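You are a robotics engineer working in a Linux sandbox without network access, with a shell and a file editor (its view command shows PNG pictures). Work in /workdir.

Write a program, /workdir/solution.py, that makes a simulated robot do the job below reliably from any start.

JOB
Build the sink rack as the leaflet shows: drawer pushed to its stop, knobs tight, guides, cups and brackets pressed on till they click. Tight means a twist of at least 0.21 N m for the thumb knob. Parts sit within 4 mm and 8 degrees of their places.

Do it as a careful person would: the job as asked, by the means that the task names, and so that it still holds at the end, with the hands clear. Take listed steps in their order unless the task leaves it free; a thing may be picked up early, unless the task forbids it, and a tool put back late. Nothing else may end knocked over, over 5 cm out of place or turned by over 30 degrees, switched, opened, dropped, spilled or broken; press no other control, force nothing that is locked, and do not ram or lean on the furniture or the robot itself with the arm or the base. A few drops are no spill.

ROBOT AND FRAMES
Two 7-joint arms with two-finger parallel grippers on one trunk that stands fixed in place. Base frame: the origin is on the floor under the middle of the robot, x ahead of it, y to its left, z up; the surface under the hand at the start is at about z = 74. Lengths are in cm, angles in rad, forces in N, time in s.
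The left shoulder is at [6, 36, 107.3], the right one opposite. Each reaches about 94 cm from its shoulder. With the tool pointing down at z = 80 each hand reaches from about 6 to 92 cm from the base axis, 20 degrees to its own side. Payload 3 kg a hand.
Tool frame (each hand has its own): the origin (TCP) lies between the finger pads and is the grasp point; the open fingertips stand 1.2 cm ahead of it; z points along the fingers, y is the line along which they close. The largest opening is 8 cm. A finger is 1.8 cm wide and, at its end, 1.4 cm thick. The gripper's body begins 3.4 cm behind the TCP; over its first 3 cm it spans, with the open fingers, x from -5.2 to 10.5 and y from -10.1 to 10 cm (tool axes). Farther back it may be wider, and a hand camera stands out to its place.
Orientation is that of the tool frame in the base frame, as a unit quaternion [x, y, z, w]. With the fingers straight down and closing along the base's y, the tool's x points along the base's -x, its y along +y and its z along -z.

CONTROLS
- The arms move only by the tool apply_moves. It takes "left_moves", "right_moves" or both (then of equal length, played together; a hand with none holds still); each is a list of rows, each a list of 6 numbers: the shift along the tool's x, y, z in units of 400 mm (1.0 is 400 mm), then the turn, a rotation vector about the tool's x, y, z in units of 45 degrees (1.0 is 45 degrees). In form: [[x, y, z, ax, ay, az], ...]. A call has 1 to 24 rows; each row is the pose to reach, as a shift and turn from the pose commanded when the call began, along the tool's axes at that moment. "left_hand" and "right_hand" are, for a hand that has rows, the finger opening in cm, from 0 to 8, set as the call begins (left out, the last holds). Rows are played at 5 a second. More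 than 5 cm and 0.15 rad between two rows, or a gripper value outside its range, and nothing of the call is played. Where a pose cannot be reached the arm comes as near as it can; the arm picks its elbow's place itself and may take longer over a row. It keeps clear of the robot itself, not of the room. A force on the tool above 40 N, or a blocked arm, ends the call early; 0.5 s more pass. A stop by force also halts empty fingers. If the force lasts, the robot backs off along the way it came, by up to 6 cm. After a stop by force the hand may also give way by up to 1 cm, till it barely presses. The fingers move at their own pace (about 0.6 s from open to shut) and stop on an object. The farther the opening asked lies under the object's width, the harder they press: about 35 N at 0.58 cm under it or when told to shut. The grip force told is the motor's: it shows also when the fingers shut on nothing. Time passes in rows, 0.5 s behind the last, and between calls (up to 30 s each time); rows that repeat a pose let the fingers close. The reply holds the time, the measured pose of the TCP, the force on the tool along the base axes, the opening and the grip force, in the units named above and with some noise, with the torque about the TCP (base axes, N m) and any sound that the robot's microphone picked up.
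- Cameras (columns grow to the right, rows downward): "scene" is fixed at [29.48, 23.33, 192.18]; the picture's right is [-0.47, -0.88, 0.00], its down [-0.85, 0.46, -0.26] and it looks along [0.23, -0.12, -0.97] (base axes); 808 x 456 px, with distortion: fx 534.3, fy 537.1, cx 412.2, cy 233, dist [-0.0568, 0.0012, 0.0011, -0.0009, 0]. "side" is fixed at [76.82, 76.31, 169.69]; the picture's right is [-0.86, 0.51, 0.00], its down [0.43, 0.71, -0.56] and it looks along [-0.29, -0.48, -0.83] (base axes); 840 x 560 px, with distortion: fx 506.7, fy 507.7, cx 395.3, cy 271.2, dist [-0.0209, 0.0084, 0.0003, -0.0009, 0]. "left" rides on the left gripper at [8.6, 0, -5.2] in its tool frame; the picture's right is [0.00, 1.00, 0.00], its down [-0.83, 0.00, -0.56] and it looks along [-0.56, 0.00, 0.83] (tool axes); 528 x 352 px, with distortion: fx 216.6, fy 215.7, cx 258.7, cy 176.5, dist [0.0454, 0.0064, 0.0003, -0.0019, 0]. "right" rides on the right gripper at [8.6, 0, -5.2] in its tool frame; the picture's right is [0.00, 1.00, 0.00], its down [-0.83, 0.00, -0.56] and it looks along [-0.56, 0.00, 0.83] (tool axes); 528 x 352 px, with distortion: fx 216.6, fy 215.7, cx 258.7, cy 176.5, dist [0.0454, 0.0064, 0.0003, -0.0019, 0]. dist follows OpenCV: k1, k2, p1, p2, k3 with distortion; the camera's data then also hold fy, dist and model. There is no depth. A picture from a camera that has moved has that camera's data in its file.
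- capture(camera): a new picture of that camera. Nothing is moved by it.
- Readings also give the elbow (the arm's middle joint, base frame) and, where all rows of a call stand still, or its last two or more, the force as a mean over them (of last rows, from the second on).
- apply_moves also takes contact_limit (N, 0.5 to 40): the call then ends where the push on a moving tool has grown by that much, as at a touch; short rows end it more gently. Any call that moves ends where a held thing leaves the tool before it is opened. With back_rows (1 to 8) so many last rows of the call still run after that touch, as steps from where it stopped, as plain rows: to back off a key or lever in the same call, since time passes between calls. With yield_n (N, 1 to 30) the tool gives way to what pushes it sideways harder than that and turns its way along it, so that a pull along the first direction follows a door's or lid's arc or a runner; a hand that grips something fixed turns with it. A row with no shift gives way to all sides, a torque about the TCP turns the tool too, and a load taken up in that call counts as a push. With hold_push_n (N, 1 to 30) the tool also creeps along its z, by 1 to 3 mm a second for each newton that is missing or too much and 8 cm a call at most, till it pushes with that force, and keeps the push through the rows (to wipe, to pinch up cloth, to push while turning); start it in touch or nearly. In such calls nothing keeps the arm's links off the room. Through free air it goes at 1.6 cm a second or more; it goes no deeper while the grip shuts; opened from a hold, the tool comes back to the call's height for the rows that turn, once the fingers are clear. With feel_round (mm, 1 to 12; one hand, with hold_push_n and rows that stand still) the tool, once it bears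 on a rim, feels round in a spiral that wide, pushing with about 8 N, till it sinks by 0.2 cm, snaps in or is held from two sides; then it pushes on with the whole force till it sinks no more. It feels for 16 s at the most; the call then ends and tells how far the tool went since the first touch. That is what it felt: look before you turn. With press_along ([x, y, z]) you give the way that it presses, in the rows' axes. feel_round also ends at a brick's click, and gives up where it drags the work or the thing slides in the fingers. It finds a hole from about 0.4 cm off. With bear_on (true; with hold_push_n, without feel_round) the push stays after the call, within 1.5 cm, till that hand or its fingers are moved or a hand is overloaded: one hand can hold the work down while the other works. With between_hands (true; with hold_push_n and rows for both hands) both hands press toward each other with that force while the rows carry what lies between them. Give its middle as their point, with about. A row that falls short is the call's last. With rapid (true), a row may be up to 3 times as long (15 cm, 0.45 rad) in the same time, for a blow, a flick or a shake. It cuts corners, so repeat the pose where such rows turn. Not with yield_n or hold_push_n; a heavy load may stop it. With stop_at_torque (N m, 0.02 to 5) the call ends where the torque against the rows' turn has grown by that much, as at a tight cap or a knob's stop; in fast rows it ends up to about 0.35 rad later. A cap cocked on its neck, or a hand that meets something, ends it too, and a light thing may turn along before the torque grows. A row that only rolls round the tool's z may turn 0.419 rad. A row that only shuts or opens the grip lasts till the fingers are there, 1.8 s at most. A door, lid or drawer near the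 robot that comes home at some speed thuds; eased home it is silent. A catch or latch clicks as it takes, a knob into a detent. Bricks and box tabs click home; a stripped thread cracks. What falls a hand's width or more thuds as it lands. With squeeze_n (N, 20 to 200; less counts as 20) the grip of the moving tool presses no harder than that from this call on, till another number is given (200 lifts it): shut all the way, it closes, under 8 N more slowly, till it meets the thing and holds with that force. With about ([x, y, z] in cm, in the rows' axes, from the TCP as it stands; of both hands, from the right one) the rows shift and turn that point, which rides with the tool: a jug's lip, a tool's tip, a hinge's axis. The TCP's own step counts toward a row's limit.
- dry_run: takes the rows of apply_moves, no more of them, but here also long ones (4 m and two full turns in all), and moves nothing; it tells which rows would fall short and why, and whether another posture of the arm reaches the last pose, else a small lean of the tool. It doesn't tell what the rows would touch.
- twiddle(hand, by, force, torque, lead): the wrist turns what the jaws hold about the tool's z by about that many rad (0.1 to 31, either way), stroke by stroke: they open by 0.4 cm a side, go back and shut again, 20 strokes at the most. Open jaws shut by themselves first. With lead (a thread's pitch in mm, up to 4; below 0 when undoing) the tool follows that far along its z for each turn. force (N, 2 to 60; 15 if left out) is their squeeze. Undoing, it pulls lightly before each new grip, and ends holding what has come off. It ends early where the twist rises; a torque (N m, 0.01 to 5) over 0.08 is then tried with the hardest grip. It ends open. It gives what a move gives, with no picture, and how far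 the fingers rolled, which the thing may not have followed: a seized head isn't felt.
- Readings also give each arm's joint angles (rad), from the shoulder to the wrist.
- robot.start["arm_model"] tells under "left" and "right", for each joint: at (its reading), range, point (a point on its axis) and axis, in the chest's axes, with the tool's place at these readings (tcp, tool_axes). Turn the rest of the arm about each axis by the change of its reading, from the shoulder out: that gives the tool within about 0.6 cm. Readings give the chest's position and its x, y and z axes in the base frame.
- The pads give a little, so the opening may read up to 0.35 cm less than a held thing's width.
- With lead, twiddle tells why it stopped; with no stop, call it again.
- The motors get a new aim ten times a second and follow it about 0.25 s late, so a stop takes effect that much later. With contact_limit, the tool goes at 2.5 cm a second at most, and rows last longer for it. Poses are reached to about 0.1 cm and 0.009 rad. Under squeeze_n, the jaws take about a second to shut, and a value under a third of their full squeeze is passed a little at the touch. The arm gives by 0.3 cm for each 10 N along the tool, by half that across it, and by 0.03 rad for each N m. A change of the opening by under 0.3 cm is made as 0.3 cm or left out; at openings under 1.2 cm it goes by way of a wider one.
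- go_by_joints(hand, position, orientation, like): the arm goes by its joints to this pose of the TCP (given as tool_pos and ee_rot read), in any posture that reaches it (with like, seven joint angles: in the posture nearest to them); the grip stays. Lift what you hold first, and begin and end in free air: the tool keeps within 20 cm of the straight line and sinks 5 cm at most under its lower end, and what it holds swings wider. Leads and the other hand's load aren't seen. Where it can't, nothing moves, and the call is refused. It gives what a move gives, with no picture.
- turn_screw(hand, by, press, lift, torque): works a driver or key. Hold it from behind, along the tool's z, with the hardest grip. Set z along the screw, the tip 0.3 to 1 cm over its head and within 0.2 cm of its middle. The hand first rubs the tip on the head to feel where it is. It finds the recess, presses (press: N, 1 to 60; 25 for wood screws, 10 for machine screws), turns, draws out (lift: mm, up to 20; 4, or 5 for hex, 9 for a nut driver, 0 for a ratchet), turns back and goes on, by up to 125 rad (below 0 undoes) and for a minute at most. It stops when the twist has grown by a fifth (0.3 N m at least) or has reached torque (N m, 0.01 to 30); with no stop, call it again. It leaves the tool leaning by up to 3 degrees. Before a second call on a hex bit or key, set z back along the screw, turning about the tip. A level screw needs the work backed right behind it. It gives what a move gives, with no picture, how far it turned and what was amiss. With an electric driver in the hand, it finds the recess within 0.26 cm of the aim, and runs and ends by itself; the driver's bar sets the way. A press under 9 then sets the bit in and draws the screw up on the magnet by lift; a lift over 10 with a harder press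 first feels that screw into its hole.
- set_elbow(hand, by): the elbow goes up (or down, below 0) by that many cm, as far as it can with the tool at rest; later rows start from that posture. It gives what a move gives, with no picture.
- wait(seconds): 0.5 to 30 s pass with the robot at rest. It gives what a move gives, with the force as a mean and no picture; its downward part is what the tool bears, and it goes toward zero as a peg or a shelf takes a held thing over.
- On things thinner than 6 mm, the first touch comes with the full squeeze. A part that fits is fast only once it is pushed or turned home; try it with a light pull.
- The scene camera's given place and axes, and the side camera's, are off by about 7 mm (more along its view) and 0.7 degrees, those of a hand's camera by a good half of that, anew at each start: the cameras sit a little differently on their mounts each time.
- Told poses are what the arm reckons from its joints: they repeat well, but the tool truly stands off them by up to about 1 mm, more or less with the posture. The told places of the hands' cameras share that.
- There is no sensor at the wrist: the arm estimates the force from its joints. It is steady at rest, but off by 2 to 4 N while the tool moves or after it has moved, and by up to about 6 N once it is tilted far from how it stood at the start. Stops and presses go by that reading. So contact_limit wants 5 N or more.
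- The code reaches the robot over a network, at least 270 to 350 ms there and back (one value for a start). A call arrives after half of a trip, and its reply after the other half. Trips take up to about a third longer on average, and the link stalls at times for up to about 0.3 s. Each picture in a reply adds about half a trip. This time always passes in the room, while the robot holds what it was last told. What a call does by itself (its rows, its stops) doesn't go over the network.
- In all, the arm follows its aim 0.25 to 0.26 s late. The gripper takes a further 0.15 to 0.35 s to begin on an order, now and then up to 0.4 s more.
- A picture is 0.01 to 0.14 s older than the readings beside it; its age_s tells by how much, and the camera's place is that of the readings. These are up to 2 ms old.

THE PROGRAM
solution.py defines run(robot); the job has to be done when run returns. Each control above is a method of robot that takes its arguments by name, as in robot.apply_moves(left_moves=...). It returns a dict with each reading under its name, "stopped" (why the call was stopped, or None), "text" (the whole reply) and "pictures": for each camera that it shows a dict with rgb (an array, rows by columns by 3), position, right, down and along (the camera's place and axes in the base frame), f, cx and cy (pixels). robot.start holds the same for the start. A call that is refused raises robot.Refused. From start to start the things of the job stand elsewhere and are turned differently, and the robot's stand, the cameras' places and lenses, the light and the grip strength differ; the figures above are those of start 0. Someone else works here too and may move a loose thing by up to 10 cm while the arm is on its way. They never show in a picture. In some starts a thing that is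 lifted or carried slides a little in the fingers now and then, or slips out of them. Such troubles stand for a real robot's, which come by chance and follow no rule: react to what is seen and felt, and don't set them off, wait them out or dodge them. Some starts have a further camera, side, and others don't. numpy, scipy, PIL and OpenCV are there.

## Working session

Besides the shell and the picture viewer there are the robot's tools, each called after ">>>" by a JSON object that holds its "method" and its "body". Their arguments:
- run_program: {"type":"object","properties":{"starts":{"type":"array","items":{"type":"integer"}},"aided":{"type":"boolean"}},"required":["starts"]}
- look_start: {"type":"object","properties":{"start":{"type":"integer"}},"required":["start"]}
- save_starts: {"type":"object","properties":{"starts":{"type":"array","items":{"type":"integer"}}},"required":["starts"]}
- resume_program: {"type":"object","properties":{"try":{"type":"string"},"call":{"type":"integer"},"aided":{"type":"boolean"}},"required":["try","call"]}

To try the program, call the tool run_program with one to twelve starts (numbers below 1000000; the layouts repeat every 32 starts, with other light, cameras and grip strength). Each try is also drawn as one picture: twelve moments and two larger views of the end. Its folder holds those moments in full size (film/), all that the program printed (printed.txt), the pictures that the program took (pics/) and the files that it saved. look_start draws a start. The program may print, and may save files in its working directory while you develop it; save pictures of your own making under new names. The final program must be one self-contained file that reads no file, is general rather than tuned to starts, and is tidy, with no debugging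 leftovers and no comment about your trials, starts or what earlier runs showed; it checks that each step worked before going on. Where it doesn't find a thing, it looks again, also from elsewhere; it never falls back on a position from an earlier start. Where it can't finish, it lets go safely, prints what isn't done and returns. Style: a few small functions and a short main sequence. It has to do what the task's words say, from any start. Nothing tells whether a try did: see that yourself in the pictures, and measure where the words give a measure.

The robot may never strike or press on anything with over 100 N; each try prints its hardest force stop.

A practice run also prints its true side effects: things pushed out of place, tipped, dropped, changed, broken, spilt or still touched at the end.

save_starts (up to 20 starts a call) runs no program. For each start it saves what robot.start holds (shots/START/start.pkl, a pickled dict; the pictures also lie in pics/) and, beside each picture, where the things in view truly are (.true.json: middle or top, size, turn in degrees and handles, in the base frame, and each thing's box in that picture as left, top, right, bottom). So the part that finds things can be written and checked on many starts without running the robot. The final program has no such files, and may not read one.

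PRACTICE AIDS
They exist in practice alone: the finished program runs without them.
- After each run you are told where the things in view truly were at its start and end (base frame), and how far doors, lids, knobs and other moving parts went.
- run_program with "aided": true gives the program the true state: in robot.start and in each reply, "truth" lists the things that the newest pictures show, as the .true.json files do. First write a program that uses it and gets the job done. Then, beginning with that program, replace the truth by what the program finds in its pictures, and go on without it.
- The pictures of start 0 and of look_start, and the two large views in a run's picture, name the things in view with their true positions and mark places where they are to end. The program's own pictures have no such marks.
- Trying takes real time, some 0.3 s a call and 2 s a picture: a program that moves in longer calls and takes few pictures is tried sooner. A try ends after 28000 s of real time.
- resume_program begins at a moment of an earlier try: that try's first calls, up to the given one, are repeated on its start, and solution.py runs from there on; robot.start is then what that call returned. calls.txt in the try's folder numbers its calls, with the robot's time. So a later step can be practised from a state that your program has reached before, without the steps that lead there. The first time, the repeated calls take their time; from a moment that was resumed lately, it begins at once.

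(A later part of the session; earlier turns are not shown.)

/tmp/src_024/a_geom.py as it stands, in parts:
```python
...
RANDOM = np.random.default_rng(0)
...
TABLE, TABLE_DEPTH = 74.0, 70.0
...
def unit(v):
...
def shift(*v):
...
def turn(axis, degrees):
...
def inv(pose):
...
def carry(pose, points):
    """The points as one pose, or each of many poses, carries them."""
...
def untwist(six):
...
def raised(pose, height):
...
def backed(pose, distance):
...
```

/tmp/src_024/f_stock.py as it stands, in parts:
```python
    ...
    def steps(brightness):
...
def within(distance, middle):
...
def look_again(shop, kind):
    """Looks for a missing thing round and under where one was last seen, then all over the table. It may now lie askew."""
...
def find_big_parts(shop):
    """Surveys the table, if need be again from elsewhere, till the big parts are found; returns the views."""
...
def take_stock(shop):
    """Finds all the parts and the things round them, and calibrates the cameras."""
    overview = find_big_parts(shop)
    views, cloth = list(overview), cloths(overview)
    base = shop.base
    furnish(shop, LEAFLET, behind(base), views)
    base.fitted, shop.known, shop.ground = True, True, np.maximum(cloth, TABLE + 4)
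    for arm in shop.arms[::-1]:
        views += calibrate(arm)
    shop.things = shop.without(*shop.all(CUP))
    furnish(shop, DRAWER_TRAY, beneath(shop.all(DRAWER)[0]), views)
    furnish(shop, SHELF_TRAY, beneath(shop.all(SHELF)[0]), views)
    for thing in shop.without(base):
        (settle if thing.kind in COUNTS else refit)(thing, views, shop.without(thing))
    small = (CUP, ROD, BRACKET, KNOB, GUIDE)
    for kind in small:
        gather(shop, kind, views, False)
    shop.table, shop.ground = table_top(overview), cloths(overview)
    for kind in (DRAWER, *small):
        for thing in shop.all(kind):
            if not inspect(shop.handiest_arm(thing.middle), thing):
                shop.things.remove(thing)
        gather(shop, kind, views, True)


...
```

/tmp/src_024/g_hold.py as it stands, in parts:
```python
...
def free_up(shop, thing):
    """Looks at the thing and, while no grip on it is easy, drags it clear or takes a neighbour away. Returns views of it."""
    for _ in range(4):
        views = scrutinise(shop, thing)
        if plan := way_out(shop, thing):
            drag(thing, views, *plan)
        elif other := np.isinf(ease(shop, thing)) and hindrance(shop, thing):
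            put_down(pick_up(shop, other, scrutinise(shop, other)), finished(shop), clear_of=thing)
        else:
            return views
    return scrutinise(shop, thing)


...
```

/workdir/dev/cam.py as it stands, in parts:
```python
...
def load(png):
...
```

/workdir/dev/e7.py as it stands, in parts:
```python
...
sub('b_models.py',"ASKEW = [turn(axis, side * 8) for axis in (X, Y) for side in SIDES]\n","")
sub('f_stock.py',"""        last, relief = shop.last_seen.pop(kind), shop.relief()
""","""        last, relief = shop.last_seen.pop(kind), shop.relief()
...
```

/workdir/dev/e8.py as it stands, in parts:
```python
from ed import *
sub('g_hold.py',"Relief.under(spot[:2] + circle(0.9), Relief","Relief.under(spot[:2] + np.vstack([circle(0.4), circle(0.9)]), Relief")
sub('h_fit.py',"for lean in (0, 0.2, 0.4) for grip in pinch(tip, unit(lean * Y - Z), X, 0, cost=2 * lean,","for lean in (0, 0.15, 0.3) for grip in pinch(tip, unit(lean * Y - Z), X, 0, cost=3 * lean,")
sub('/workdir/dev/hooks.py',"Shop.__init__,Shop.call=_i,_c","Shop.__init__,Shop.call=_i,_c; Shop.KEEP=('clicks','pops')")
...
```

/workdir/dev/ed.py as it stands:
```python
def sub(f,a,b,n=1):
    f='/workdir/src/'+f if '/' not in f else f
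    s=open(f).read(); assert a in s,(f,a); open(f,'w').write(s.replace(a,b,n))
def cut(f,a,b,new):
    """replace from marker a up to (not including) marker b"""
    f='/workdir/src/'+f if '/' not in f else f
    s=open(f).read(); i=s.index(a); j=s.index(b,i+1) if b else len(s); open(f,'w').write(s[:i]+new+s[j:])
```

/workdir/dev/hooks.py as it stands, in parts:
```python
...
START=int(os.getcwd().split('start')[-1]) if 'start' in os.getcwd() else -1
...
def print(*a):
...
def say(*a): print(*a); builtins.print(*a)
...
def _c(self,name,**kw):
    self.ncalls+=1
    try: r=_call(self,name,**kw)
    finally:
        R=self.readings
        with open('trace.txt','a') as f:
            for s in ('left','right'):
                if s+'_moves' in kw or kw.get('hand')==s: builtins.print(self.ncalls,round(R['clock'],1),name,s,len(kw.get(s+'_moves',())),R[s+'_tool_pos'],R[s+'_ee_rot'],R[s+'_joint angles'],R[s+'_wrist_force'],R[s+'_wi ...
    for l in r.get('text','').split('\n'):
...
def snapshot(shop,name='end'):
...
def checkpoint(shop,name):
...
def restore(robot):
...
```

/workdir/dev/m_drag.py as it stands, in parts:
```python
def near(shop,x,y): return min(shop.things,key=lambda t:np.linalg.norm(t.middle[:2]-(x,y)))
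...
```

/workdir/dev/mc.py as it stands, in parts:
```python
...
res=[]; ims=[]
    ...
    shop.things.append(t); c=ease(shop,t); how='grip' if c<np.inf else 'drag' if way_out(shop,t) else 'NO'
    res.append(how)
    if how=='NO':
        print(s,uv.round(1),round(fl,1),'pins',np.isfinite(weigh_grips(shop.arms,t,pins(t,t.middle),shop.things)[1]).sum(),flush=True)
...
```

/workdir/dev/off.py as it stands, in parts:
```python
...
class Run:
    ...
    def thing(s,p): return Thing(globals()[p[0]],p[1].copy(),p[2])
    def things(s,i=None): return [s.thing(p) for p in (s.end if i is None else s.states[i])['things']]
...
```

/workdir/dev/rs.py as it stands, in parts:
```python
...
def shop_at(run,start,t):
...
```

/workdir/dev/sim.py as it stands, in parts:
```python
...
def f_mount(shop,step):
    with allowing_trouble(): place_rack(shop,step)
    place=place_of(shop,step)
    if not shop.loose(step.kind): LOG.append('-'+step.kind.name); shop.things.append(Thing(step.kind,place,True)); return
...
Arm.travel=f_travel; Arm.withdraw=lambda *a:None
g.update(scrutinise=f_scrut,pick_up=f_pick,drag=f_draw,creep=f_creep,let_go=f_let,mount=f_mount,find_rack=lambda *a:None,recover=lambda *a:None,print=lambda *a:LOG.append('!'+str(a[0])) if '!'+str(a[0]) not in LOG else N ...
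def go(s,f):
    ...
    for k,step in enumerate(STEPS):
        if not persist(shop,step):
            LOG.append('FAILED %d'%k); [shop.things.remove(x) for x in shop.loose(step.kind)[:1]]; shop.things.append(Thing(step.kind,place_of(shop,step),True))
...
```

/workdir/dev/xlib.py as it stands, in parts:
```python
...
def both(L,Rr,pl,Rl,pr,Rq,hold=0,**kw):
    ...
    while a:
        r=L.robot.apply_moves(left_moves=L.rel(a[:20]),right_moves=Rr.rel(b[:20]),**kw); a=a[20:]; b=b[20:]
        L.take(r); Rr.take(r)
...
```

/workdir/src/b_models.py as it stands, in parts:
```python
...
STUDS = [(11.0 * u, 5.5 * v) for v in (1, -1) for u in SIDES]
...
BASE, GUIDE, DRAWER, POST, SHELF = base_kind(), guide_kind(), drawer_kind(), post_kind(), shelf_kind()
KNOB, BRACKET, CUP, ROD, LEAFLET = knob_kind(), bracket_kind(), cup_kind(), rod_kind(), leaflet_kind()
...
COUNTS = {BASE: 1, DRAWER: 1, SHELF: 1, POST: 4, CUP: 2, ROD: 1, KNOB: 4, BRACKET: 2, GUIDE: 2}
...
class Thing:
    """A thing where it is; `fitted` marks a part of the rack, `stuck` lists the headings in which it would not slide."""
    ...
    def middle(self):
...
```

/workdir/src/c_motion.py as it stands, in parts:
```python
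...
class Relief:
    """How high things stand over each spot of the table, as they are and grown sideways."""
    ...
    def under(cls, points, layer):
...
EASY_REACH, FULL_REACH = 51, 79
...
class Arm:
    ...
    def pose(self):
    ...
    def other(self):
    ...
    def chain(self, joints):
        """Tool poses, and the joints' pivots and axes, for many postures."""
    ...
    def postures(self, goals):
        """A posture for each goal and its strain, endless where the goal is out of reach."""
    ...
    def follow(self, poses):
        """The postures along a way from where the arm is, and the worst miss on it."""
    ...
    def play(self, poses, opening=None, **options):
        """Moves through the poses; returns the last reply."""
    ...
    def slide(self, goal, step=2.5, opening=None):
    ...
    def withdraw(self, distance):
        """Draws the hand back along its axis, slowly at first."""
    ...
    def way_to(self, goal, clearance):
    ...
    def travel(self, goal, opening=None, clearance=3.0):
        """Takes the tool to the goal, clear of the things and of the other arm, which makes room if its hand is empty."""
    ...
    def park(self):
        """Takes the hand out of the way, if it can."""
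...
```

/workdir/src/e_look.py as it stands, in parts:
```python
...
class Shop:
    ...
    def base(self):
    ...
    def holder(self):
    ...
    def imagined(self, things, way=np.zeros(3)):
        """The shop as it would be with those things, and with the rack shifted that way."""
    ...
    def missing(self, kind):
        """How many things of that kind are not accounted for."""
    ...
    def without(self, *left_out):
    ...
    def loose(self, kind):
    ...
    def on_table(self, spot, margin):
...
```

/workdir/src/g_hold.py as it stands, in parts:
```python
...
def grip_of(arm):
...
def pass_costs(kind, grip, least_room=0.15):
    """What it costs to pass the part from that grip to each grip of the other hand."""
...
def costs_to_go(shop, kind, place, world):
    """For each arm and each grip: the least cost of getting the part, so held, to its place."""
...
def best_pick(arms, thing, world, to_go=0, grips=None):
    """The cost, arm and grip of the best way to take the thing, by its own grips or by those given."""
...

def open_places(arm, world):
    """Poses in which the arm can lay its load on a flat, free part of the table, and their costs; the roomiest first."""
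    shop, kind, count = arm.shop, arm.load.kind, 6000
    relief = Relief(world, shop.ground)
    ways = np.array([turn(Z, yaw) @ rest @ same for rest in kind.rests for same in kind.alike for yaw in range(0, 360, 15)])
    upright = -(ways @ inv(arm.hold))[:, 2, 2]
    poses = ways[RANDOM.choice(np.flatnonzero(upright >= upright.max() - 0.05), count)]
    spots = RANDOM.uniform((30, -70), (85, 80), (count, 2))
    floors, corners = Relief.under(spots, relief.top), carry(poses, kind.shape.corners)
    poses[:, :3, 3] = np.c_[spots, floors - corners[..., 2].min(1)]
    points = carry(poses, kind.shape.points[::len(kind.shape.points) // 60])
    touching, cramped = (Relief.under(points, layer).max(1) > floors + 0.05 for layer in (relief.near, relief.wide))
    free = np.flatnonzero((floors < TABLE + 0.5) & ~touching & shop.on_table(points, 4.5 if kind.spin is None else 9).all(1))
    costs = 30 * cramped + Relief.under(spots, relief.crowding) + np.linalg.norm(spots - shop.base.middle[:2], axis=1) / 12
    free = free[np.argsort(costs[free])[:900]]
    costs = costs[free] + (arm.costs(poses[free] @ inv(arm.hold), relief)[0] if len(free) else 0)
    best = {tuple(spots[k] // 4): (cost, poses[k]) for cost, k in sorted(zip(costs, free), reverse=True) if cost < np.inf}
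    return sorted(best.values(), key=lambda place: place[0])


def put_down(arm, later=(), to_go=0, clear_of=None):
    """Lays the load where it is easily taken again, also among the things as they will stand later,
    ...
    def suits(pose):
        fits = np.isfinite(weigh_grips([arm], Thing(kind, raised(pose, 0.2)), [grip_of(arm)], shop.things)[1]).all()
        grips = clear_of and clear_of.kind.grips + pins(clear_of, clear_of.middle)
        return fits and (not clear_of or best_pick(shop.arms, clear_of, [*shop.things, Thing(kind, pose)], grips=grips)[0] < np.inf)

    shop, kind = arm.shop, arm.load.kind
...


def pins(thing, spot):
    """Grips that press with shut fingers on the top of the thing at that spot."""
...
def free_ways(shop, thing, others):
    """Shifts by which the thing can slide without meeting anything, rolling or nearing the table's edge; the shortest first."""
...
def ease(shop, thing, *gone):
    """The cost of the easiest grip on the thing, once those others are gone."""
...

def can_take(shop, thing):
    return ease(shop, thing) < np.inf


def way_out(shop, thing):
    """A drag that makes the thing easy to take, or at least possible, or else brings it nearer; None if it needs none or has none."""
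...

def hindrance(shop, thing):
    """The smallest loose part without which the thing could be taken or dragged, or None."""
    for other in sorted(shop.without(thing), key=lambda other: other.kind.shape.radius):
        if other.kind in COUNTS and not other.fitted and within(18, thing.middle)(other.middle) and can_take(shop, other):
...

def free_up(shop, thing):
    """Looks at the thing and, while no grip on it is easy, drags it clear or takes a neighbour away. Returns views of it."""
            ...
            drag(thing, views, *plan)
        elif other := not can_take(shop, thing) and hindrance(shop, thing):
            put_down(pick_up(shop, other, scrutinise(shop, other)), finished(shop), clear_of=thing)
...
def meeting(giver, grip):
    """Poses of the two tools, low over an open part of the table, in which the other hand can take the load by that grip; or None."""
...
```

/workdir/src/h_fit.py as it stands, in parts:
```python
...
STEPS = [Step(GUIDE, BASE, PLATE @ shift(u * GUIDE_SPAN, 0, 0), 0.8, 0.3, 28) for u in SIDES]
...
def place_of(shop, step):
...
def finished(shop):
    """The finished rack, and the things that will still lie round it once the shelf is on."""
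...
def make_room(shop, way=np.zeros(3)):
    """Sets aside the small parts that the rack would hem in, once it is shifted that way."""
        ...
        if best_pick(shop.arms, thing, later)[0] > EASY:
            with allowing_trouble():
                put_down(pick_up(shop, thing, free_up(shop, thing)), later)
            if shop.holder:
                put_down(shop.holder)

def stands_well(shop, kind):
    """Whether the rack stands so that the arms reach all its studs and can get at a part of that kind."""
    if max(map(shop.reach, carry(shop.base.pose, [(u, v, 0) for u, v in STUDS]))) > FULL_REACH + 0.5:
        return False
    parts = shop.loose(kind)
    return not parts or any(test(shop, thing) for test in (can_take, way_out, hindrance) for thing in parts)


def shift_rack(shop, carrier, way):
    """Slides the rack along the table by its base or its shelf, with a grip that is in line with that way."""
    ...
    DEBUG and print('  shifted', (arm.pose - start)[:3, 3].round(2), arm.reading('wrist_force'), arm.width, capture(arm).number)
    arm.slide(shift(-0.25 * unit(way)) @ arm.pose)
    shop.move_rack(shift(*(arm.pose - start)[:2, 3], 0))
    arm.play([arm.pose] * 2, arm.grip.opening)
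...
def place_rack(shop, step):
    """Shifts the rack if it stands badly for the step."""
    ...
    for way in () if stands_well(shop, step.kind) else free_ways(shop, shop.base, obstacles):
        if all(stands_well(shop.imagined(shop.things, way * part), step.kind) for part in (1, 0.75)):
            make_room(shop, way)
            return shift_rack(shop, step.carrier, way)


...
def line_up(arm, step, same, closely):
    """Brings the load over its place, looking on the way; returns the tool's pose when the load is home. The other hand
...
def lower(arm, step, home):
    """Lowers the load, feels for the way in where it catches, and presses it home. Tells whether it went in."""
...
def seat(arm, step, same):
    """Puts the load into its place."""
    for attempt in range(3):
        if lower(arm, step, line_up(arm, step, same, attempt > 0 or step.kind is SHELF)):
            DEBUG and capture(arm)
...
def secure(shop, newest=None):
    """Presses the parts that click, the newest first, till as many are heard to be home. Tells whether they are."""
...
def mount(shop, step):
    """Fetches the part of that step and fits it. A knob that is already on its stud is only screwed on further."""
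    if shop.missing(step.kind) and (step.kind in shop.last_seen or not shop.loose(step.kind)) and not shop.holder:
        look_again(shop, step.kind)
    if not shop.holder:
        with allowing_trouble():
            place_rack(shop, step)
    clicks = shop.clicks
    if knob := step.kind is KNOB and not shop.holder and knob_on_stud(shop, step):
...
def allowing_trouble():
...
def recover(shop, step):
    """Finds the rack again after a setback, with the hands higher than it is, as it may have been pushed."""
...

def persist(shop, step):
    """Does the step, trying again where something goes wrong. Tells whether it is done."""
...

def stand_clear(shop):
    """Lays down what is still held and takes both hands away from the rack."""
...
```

```bash
cd /workdir/dev; cat > e_x.py <<'EOF'
from ed import *
cut('g_hold.py','def open_places(arm, world):','def put_down(','''def open_places(arm, world):
    """Poses in which the arm can lay its load on a flat, free part of the table, and their costs; the roomiest first."""
    shop, kind, shape = arm.shop, arm.load.kind, arm.load.kind.shape
    relief, spots = Relief(world, shop.ground), RANDOM.uniform((30, -70), (85, 80), (100000, 2))
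    room = Relief.CELL * cv2.distanceTransform((relief.top < TABLE + 0.5).astype(np.uint8), cv2.DIST_L2, 3)
    spots = spots[(Relief.under(spots, room) > shape.radius / 2) & shop.on_table(spots, 7 if kind.spin is None else 11)][:5000]
    ways = np.array([turn(Z, yaw) @ rest @ same for rest in kind.rests for same in kind.alike for yaw in range(0, 360, 15)])
    upright = -(ways @ inv(arm.hold))[:, 2, 2]
    poses = ways[RANDOM.choice(np.flatnonzero(upright >= upright.max() - 0.05), len(spots))] @ shift(-shape.middle)
    floors = Relief.under(spots, relief.top)
    poses[:, :3, 3] += np.c_[spots, floors - carry(poses, shape.corners)[..., 2].min(1)]
    points = carry(poses, RANDOM.uniform(shape.corners.min(0), shape.corners.max(0), (400, 3)))
    touching, cramped = (Relief.under(points, layer).max(1) > floors + 0.05 for layer in (relief.near, relief.wide))
    costs = 30 * cramped + Relief.under(spots, relief.crowding) + np.linalg.norm(spots - shop.base.middle[:2], axis=1) / 12
    free = np.flatnonzero(~touching)[np.argsort(costs[~touching])[:900]]
    costs = costs[free] + (arm.costs(poses[free] @ inv(arm.hold), relief)[0] if len(free) else 0)
    best = {tuple(spots[k] // 4): (cost, poses[k]) for cost, k in sorted(zip(costs, free), reverse=True) if cost < np.inf}
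    return sorted(best.values(), key=lambda place: place[0])


''')
sub('g_hold.py',"""        grips = clear_of and clear_of.kind.grips + pins(clear_of, clear_of.middle)
        return fits and (not clear_of or best_pick(shop.arms, clear_of, [*shop.things, Thing(kind, pose)], grips=grips)[0] < np.inf)
""","""        return fits and (not clear_of or can_get(shop.imagined([*shop.things, Thing(kind, pose)]), clear_of))
""")
sub('g_hold.py','''def can_take(shop, thing):
    return ease(shop, thing) < np.inf


''','')
sub('g_hold.py','''def hindrance(shop, thing):''','''def can_get(shop, thing):
    """Whether a hand can take the thing, if need be after dragging it."""
    return ease(shop, thing) < np.inf or bool(way_out(shop, thing))


def hindrance(shop, thing):''')
cut('g_hold.py','''    for other in sorted(shop.without(thing), key=lambda other: other.kind.shape.radius):''','def free_up(','''    near = [other for other in shop.without(thing) if other.kind in COUNTS and not other.fitted and within(18, thing.middle)(other.middle)]
    near.sort(key=lambda other: other.kind.shape.radius)
    return next((other for other in near if ease(shop, other) < np.inf and can_get(shop.imagined(shop.without(other)), thing)), None)


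''')
sub('g_hold.py','"""The smallest loose part without which the thing could be taken or dragged, or None."""','"""The smallest loose part without which a hand could get the thing, or None."""')
sub('g_hold.py',"elif other := not can_take(shop, thing) and hindrance","elif other := np.isinf(ease(shop, thing)) and hindrance")
cut('h_fit.py','def stands_well(','def shift_rack(','''def stands_well(shop, kind):
    """Whether the rack stands so that the arms can get a part of that kind and, from the posts on, reach all the studs."""
    farthest, parts = max(map(shop.reach, carry(shop.base.pose, [(u, v, 0) for u, v in STUDS]))), shop.loose(kind)
    if farthest > FULL_REACH + (6 if kind in (GUIDE, DRAWER) else 0.5):
        return False
    return not parts or any(test(shop, thing) for test in (can_get, hindrance) for thing in parts)


''')
EOF
python e_x.py; (timeout 550 python sim.py 16 16 16 & timeout 550 python sim.py 21 21 5 28; wait)
```

```text
21 (27s) aside knob[89 25]>[64 -11]; DRAG cup[90 11] by [-3  5]; aside cup[87 16]>[57  8]; aside knob[60 22]>[79 61]; aside bracket[62 -2]>[71 -9]; aside cup[57  8]>[80 -14]; SHIFT base [-5  3] c1; knob[52 42] w3.8 c5/16; bracket[71 -9] w4.3 c2/18
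16 (39s) aside drawer[78 -14]>[57  5]; DRAG guide[89 -9] by [-1 -2]; guide[88 -11] w7.6 c9/13; DRAG guide[91 -20] by [-2  1]; guide[89 -20] w7.6 c10/14; SHIFT base [-6  2] c1
21 (26s) aside knob[89 25]>[71 61]; DRAG cup[90 11] by [-3  5]; aside cup[87 16]>[57 11]; aside knob[60 22]>[62 -11]; aside bracket[62 -2]>[79 -13]; aside cup[57 11]>[71 -12]; SHIFT base [-5  3] c1; knob[52 42] w3.8 c5/16
5 (15s) aside cup[54 -13]>[82 47]; bracket[90 -29] w2.0 c2/16
16 (35s) aside drawer[78 -14]>[57  7]; DRAG guide[89 -9] by [-1 -2]; guide[88 -11] w7.6 c9/13; DRAG guide[91 -20] by [-2  1]; guide[89 -20] w7.6 c10/14; SHIFT base [-6  2] c1
28 (21s) aside knob[57  4]>[76 51]; guide[72 -35] w7.6 c8/15; DRAG bracket[93 -45] by [-2 -1]; bracket[91 -46] w4.3 c2/20
16 (35s) aside drawer[78 -14]>[57  5]; DRAG guide[89 -9] by [-1 -2]; guide[88 -11] w7.6 c9/13; DRAG guide[91 -20] by [-2  1]; guide[89 -20] w7.6 c10/14; SHIFT base [-6  2] c1
```

```bash
cd /workdir/dev; python - <<'EOF'
from ed import *
f='/workdir/dev/mc.py'
sub(f,"    res.append(how)\n","""    if how=='NO' and upto>7:
        import lib; W=[]; lib.shift_rack=lambda s,c,w:W.append(w); lib.make_room=lambda *a:None; t0=time.process_time(); place_rack(shop,STEPS[upto])
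        if W: how='shift'; print('shift',W[0].round(1),round(time.process_time()-t0))
        else: print('cpu',round(time.process_time()-t0))
    res.append(how)
""")
EOF
(timeout 560 python mc.py knob 40 & timeout 560 python mc.py bracket 40; wait)
```

```text
shift [-3.5  2.   0. ] 6
shift [-9.  0.  0.] 16
shift [6. 0. 0.] 4
shift [-3.5 -2.   0. ] 14
cpu 8
15 [13.1 13.5] 74.0 pins 0
shift [-3.5  2.   0. ] 3
shift [-9.  0.  0.] 17
shift [4. 0. 0.] 3
shift [1.4 1.4 0. ] 2
shift [-6.  0.  0.] 3
shift [1.  1.7 0. ] 0
shift [-1.7  1.   0. ] 0
shift [ 5.2 -3.   0. ] 13
shift [-1.9 -0.5  0. ] 0
shift [1.  1.7 0. ] 0
shift [-8.7  2.3  0. ] 9
shift [-5.8 -1.6  0. ] 14
shift [-12.6   3.4   0. ] 28
shift [-1.4 -1.4  0. ] 0
shift [2. 0. 0.] 1
shift [2. 0. 0.] 4
shift [2.  3.5 0. ] 3
shift [-8.7  2.3  0. ] 6
shift [-1.  -1.7  0. ] 2
cpu 9
20 [-0.6 14. ] 74.0 pins 0
shift [-1.   3.9  0. ] 10
shift [1.4 1.4 0. ] 2
shift [-12.6  -3.4   0. ] 46
knob {'shift': 22, 'NO': 1, 'drag': 9, 'grip': 8}
shift [-1.7 -1.   0. ] 4
shift [-1.7 -1.   0. ] 3
shift [-0.5  1.9  0. ] 0
shift [-3.9  1.   0. ] 53
shift [-1.7 -1.   0. ] 2
shift [-1.4 -1.4  0. ] 6
shift [-12.6   3.4   0. ] 17
shift [-1.7 -1.   0. ] 1
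shift [ 1.4 -1.4  0. ] 10
shift [-1.7 -1.   0. ] 18
shift [-8.7 -2.3  0. ] 4
shift [-9.  0.  0.] 3
shift [-13.   0.   0.] 11
shift [-2.  0.  0.] 0
shift [-9.  0.  0.] 38
shift [2. 0. 0.] 6
bracket {'drag': 10, 'NO': 1, 'shift': 20, 'grip': 9}
```

```bash
cd /workdir/dev; cat > e_x.py <<'EOF'
from ed import *
sub('h_fit.py',"for part in (1, 0.75))","for part in (1, 0.6))")
sub('h_fit.py',"""    if shop.missing(step.kind) and (step.kind in shop.last_seen or not shop.loose(step.kind)) and not shop.holder:
        look_again(shop, step.kind)
    if not shop.holder:
        with allowing_trouble():
            place_rack(shop, step)
    clicks""","""    clicks""")
cut('h_fit.py','def persist(shop, step):','def stand_clear(','''def prepare(shop, step):
    """Clears the room round the rack, looks for parts that have gone astray and sees that the rack stands well."""
    if step.carrier is BASE:
        make_room(shop)
    for kind in filter(shop.missing, COUNTS):
        if kind in shop.last_seen or kind is step.kind and not shop.loose(kind):
            look_again(shop, kind)
    with allowing_trouble():
        place_rack(shop, step)


def attempt(shop, step):
    """Tries the step once, from whatever state an earlier try has left."""
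    if shop.setbacks:
        recover(shop, step)
    if shop.holder and shop.holder.load.kind is not step.kind:
        put_down(shop.holder, finished(shop))
    if not shop.holder:
        prepare(shop, step)
    mount(shop, step)


def persist(shop, action, *arguments):
    """Does the action, trying again where something goes wrong. Tells whether it is done."""
    for shop.setbacks in range(8):
        with allowing_trouble():
            action(shop, *arguments)
            return True
    return False


''')
sub('h_fit.py',"""    with allowing_trouble():
        take_stock(shop)
        while steps and persist(shop, steps[0]):""","""    if persist(shop, take_stock):
        while steps and persist(shop, attempt, steps[0]):""")
sub('h_fit.py',"""    for attempt in range(3):
        if lower(arm, step, line_up(arm, step, same, attempt > 0 or step.kind is SHELF)):""","""    for closely in (step.kind is SHELF, True, True):
        if lower(arm, step, line_up(arm, step, same, closely)):""")
sub('f_stock.py',"""    overview = find_big_parts(shop)
""","""    shop.things, shop.known = [], False
    overview = find_big_parts(shop)
""")
f='/workdir/dev/sim.py'
sub(f,"    with allowing_trouble(): place_rack(shop,step)\n","")
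sub(f,"persist(shop,step)","persist(shop,attempt,step)")
sub(f,"recover=lambda *a:None,","recover=lambda *a:None,look_again=lambda *a:None,")
EOF
python e_x.py; cat > m_try.py <<'EOF'
def force_shift(shop):
    with allowing_trouble():
        ways=[w for w in free_ways(shop,shop.base,[t for t in shop.things if not t.fitted]) if 3.5<np.linalg.norm(w)<6.5 and stands_well(shop.imagined(shop.things,w),KNOB)]
        if ways: shift_rack(shop,SHELF,ways[START*7%len(ways)])
def run(robot):
    import resource
    shop,name=restore(robot); t=time.process_time(); failed=[]
    try:
        if name is None: persist(shop,take_stock); name='0'
        for k in range(int(name),17):
            checkpoint(shop,k)
            if FORCE.get(START)==k: force_shift(shop)
            try: ok=persist(shop,attempt,STEPS[k])
            except Exception: ok=False; say(traceback.format_exc()[-700:])
            if not ok:
                failed.append(k)
                if k<8 or len(failed)>1: break
            if shop.readings['clock']>LIMIT: failed.append('time'); break
        checkpoint(shop,k+1); say('secure',secure(shop),shop.clicks,shop.pops)
        stand_clear(shop)
    except Exception: say(traceback.format_exc())
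    snapshot(shop); say('failed',failed,'cpu',round(time.process_time()-t),'MB',resource.getrusage(0).ru_maxrss//1000)
LIMIT=4400
FORCE={96:8,76:9,54:11,55:13,57:15,79:16}
EOF
python build.py hooks.py m_try.py; python names.py; (timeout 550 python sim.py 16 20 22 23 & timeout 550 python sim.py 21 25 0 6; wait)
```

```text
2563 lines
unused ['borrow', 'run']
args all 1283
args all 2140
args all 342
args all 1072
args all 1884
attr shop __dict__ 2523
21 (32s) aside knob[89 25]>[64 -11]; DRAG cup[90 11] by [-3  5]; aside cup[87 16]>[57  8]; aside knob[60 22]>[79 61]; aside bracket[62 -2]>[71 -9]; aside cup[57  8]>[80 -14]; SHIFT base [-5  3] c1; knob[52 42] w3.8 c5/16; bracket[71 -9] w4.3 c2/18
16 (45s) aside drawer[78 -14]>[57  5]; DRAG guide[89 -9] by [-1 -2]; guide[88 -11] w7.6 c9/13; DRAG guide[91 -20] by [-2  1]; guide[89 -20] w7.6 c10/14; SHIFT base [-6  0] c1
25 (24s) aside knob[53 29]>[81 66]; DRAG cup[54 -4] by [-2  1]; cup[52 -3] w5.6 c8/8; aside cup[52 -3]>[47 28]; guide[42 -19] w7.6 c9/14; bracket[46 -2] w2.0 c2/15
20 (26s) aside bracket[54  1]>[53 24]; DRAG guide[59 -11] by [-3 -2]; -guide; DRAG bracket[50 -34] by [-1 -2]; bracket[50 -36] w2.0 c4/17
0 (24s) aside bracket[49 -3]>[53 -33]; aside cup[73  8]>[47 70]; knob[39 39] w3.8 c4/14
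22 (24s) DRAG cup[52 -8] by [-1  2]; aside cup[51 -7]>[70 -37]; DRAG guide[77  5] by [-4  1]; -guide; bracket[57 -29] w2.0 c4/17
6 (26s) aside cup[45 -22]>[56 35]; bracket[48 -34] w4.3 c5/13
23 (23s) aside knob[61 17]>[84 -45]; aside bracket[83 -4]>[52 12]; aside cup[58 -19]>[58 -23]; DRAG guide[83 -40] by [2 1]; bracket[52 12] w2.0 c1/14
```

```bash
cd /workdir/dev; cat > e_x.py <<'EOF'
from ed import *
sub('h_fit.py',"""    with allowing_trouble():
        place_rack(shop, step)
""","""    place_rack(shop, step)
""")
sub('h_fit.py',"""            return shift_rack(shop, step.carrier, way)
""","""            with allowing_trouble():
                shift_rack(shop, step.carrier, way)
            return
""")
sub('h_fit.py',"    arm.slide(shift(-0.25 * unit(way)) @ arm.pose)\n","    arm.play([shift(-0.25 * unit(way)) @ arm.pose])\n")
EOF
python e_x.py; python build.py hooks.py m_try.py; python names.py; sed -n '/^def shift_rack/,/^def find_rack/p' ../src/h_fit.py; cat > t_a.py <<'EOF'
# exercise the rewritten motion planner offline with a kinematic stand-in for the robot
from rs import *
import lib
class Fake:
    Refused=type('R',(Exception,),{})
    def __init__(s,shop): s.shop=shop; s.n=0
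    def set(s,arm,j,w=None):
        p=arm.chain(j[None])[0][0]; r={arm.side+'_joint angles':j,arm.side+'_tool_pos':p[:3,3],arm.side+'_ee_rot':Rotation.from_matrix(p[:3,:3]).as_quat(),'stopped':None,'text':''}
        if w is not None: r[arm.side+'_width']=w
        return r
    def apply_moves(s,**k):
        s.n+=1; arm=s.shop.arms['right_moves' in k]; rows=np.array(k[arm.side+'_moves'])*np.repeat([40,np.pi/4],3)
        j,m=arm.follow([arm.pose@untwist(r) for r in rows]); return s.set(arm,j[-1],k.get(arm.side+'_hand'))
    def go_by_joints(s,hand,position,orientation,like):
        arm=s.shop.arms[hand=='right']; p=shift(position); p[:3,:3]=Rotation.from_quat(orientation).as_matrix(); print('swing',hand)
        return s.set(arm,arm.postures(p[None])[0][0])
for st,t in ((64,900),(47,700),(70,600)):
    shop,r=shop_at('024',st,t); shop.robot=Fake(shop)
    for a in shop.arms: a.load=None
    for a in shop.arms: a.park()
    for kind in (CUP,KNOB,BRACKET,ROD):
      for thing in shop.loose(kind)[:1]:
        step=[s for s in STEPS if s.kind is kind][0]; tg=costs_to_go(shop,kind,place_of(shop,step),shop.things)
        c,arm,grip=best_pick(shop.arms,thing,shop.things,tg)
        if np.isinf(c): continue
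        arm.travel(raised(thing.pose@grip.pose,5.5),grip.width); arm.load,arm.grip,arm.hold=thing,grip,inv(grip.pose); shop.things.remove(thing)
        onward=pass_costs(kind,grip_of(arm))+tg[shop.arms.index(arm.other)]; g=kind.grips[onward.argmin()]; t0=time.time(); tools=meeting(arm,g)
        if tools is not None:
            with contextlib.suppress(Blocked): arm.other.travel(backed(tools[1],13),8,2)
            print(st,kind.name,tools[0][:3,3].round(),[arm.way_to(backed(tools[0],w),2).clear for w in (0,6,13)],round(arm.way_to(tools[0],2).miss,1),round(time.time()-t0,1))
            arm.travel(tools[0],None,2) if arm.way_to(tools[0],2).clear else 0
        arm.load=None; arm.withdraw(7)
EOF
python t_a.py
```

```text
2564 lines
unused ['borrow', 'run']
args all 1283
args all 2140
args all 342
args all 1072
args all 1884
attr shop __dict__ 2524
def shift_rack(shop, carrier, way):
    """Slides the rack along the table by its base or its shelf, with a grip that is in line with that way."""
    part = shop.all(carrier)[0]
    grips = [replace(grip, cost=grip.cost + abs(np.cross(carry(part.pose, grip.pose[:3, 3]) - part.middle, unit(way))[2]) / 2)
             for grip in carrier.grips]
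    DEBUG and print('shift rack', carrier.name, way.round(1))
    arm = grasp_in_place(shop, part, grips)
    start, arm.load = arm.pose, None
    creep(arm, shift(way) @ start, 0.35, 20)
    DEBUG and print('  shifted', (arm.pose - start)[:3, 3].round(2), arm.reading('wrist_force'), arm.width, capture(arm).number)
    arm.play([shift(-0.25 * unit(way)) @ arm.pose])
    shop.move_rack(shift(*(arm.pose - start)[:2, 3], 0))
    arm.play([arm.pose] * 2, arm.grip.opening)
    arm.withdraw(6)
    find_rack(arm, carrier)


def place_rack(shop, step):
    """Shifts the rack if it stands badly for the step."""
    obstacles = [thing for thing in shop.things if not thing.fitted and (thing.kind not in SMALL or thing.kind is step.kind)]
    for way in () if stands_well(shop, step.kind) else free_ways(shop, shop.base, obstacles):
        if all(stands_well(shop.imagined(shop.things, way * part), step.kind) for part in (1, 0.6)):
            make_room(shop, way)
            with allowing_trouble():
                shift_rack(shop, step.carrier, way)
            return


def find_rack(arm, carrier):Traceback (most recent call last):
  File "/workdir/dev/t_a.py", line 18, in <module>
    shop,r=shop_at('024',st,t); shop.robot=Fake(shop)
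           ~~~~~~~^^^^^^^^^^^^
  File "/workdir/dev/rs.py", line 4, in shop_at
    r=Run(run,start); i=max(k for k,c in enumerate(r.clocks) if c<=t+0.6); st=r.states[i]
  File "/workdir/dev/off.py", line 38, in __init__
    s.dir=glob.glob('/workdir/runs/%03d_start%s*'%(run,'' if start is None else start))[0] if start is None else '/workdir/runs/%03d_start%d'%(run,start)
                                                                                                                 ~~~~~~~~~~~~~~~~~~~~~~~~~~~~^~~~~~~~~~~~
TypeError: %d format: a real number is required, not str
```

```bash
cd /workdir/dev; sed -i "s/shop_at('024',st,t)/shop_at(24,st,t)/" t_a.py; timeout 550 python t_a.py
```

```text
swing right
64 cup [56. 20. 88.] [np.True_, np.True_, np.True_] 0.0 0.4
64 knob [70. 19. 88.] [np.True_, np.True_, np.True_] 0.0 0.4
64 bracket [71. 18. 93.] [np.True_, np.True_, np.True_] 0.0 0.3
64 rod [60. 14. 90.] [np.True_, np.True_, np.True_] 0.0 0.5
47 cup [ 64. -11.  88.] [np.True_, np.True_, np.True_] 0.0 0.4
47 knob [71.  7. 88.] [np.True_, np.True_, np.True_] 0.0 0.4
47 bracket [70.  7. 94.] [np.True_, np.True_, np.True_] 0.0 0.4
47 rod [71.  2. 95.] [np.True_, np.True_, np.True_] 0.0 0.3
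70 cup [62. 35. 87.] [np.True_, np.True_, np.True_] 0.0 0.5
70 knob [ 61. -22.  88.] [np.True_, np.True_, np.True_] 0.0 0.5
70 rod [ 63. -20.  94.] [np.True_, np.True_, np.True_] 0.0 0.7
```

```bash
cd /workdir; cp -r src /tmp/src_025
```

```text
(no output)
```

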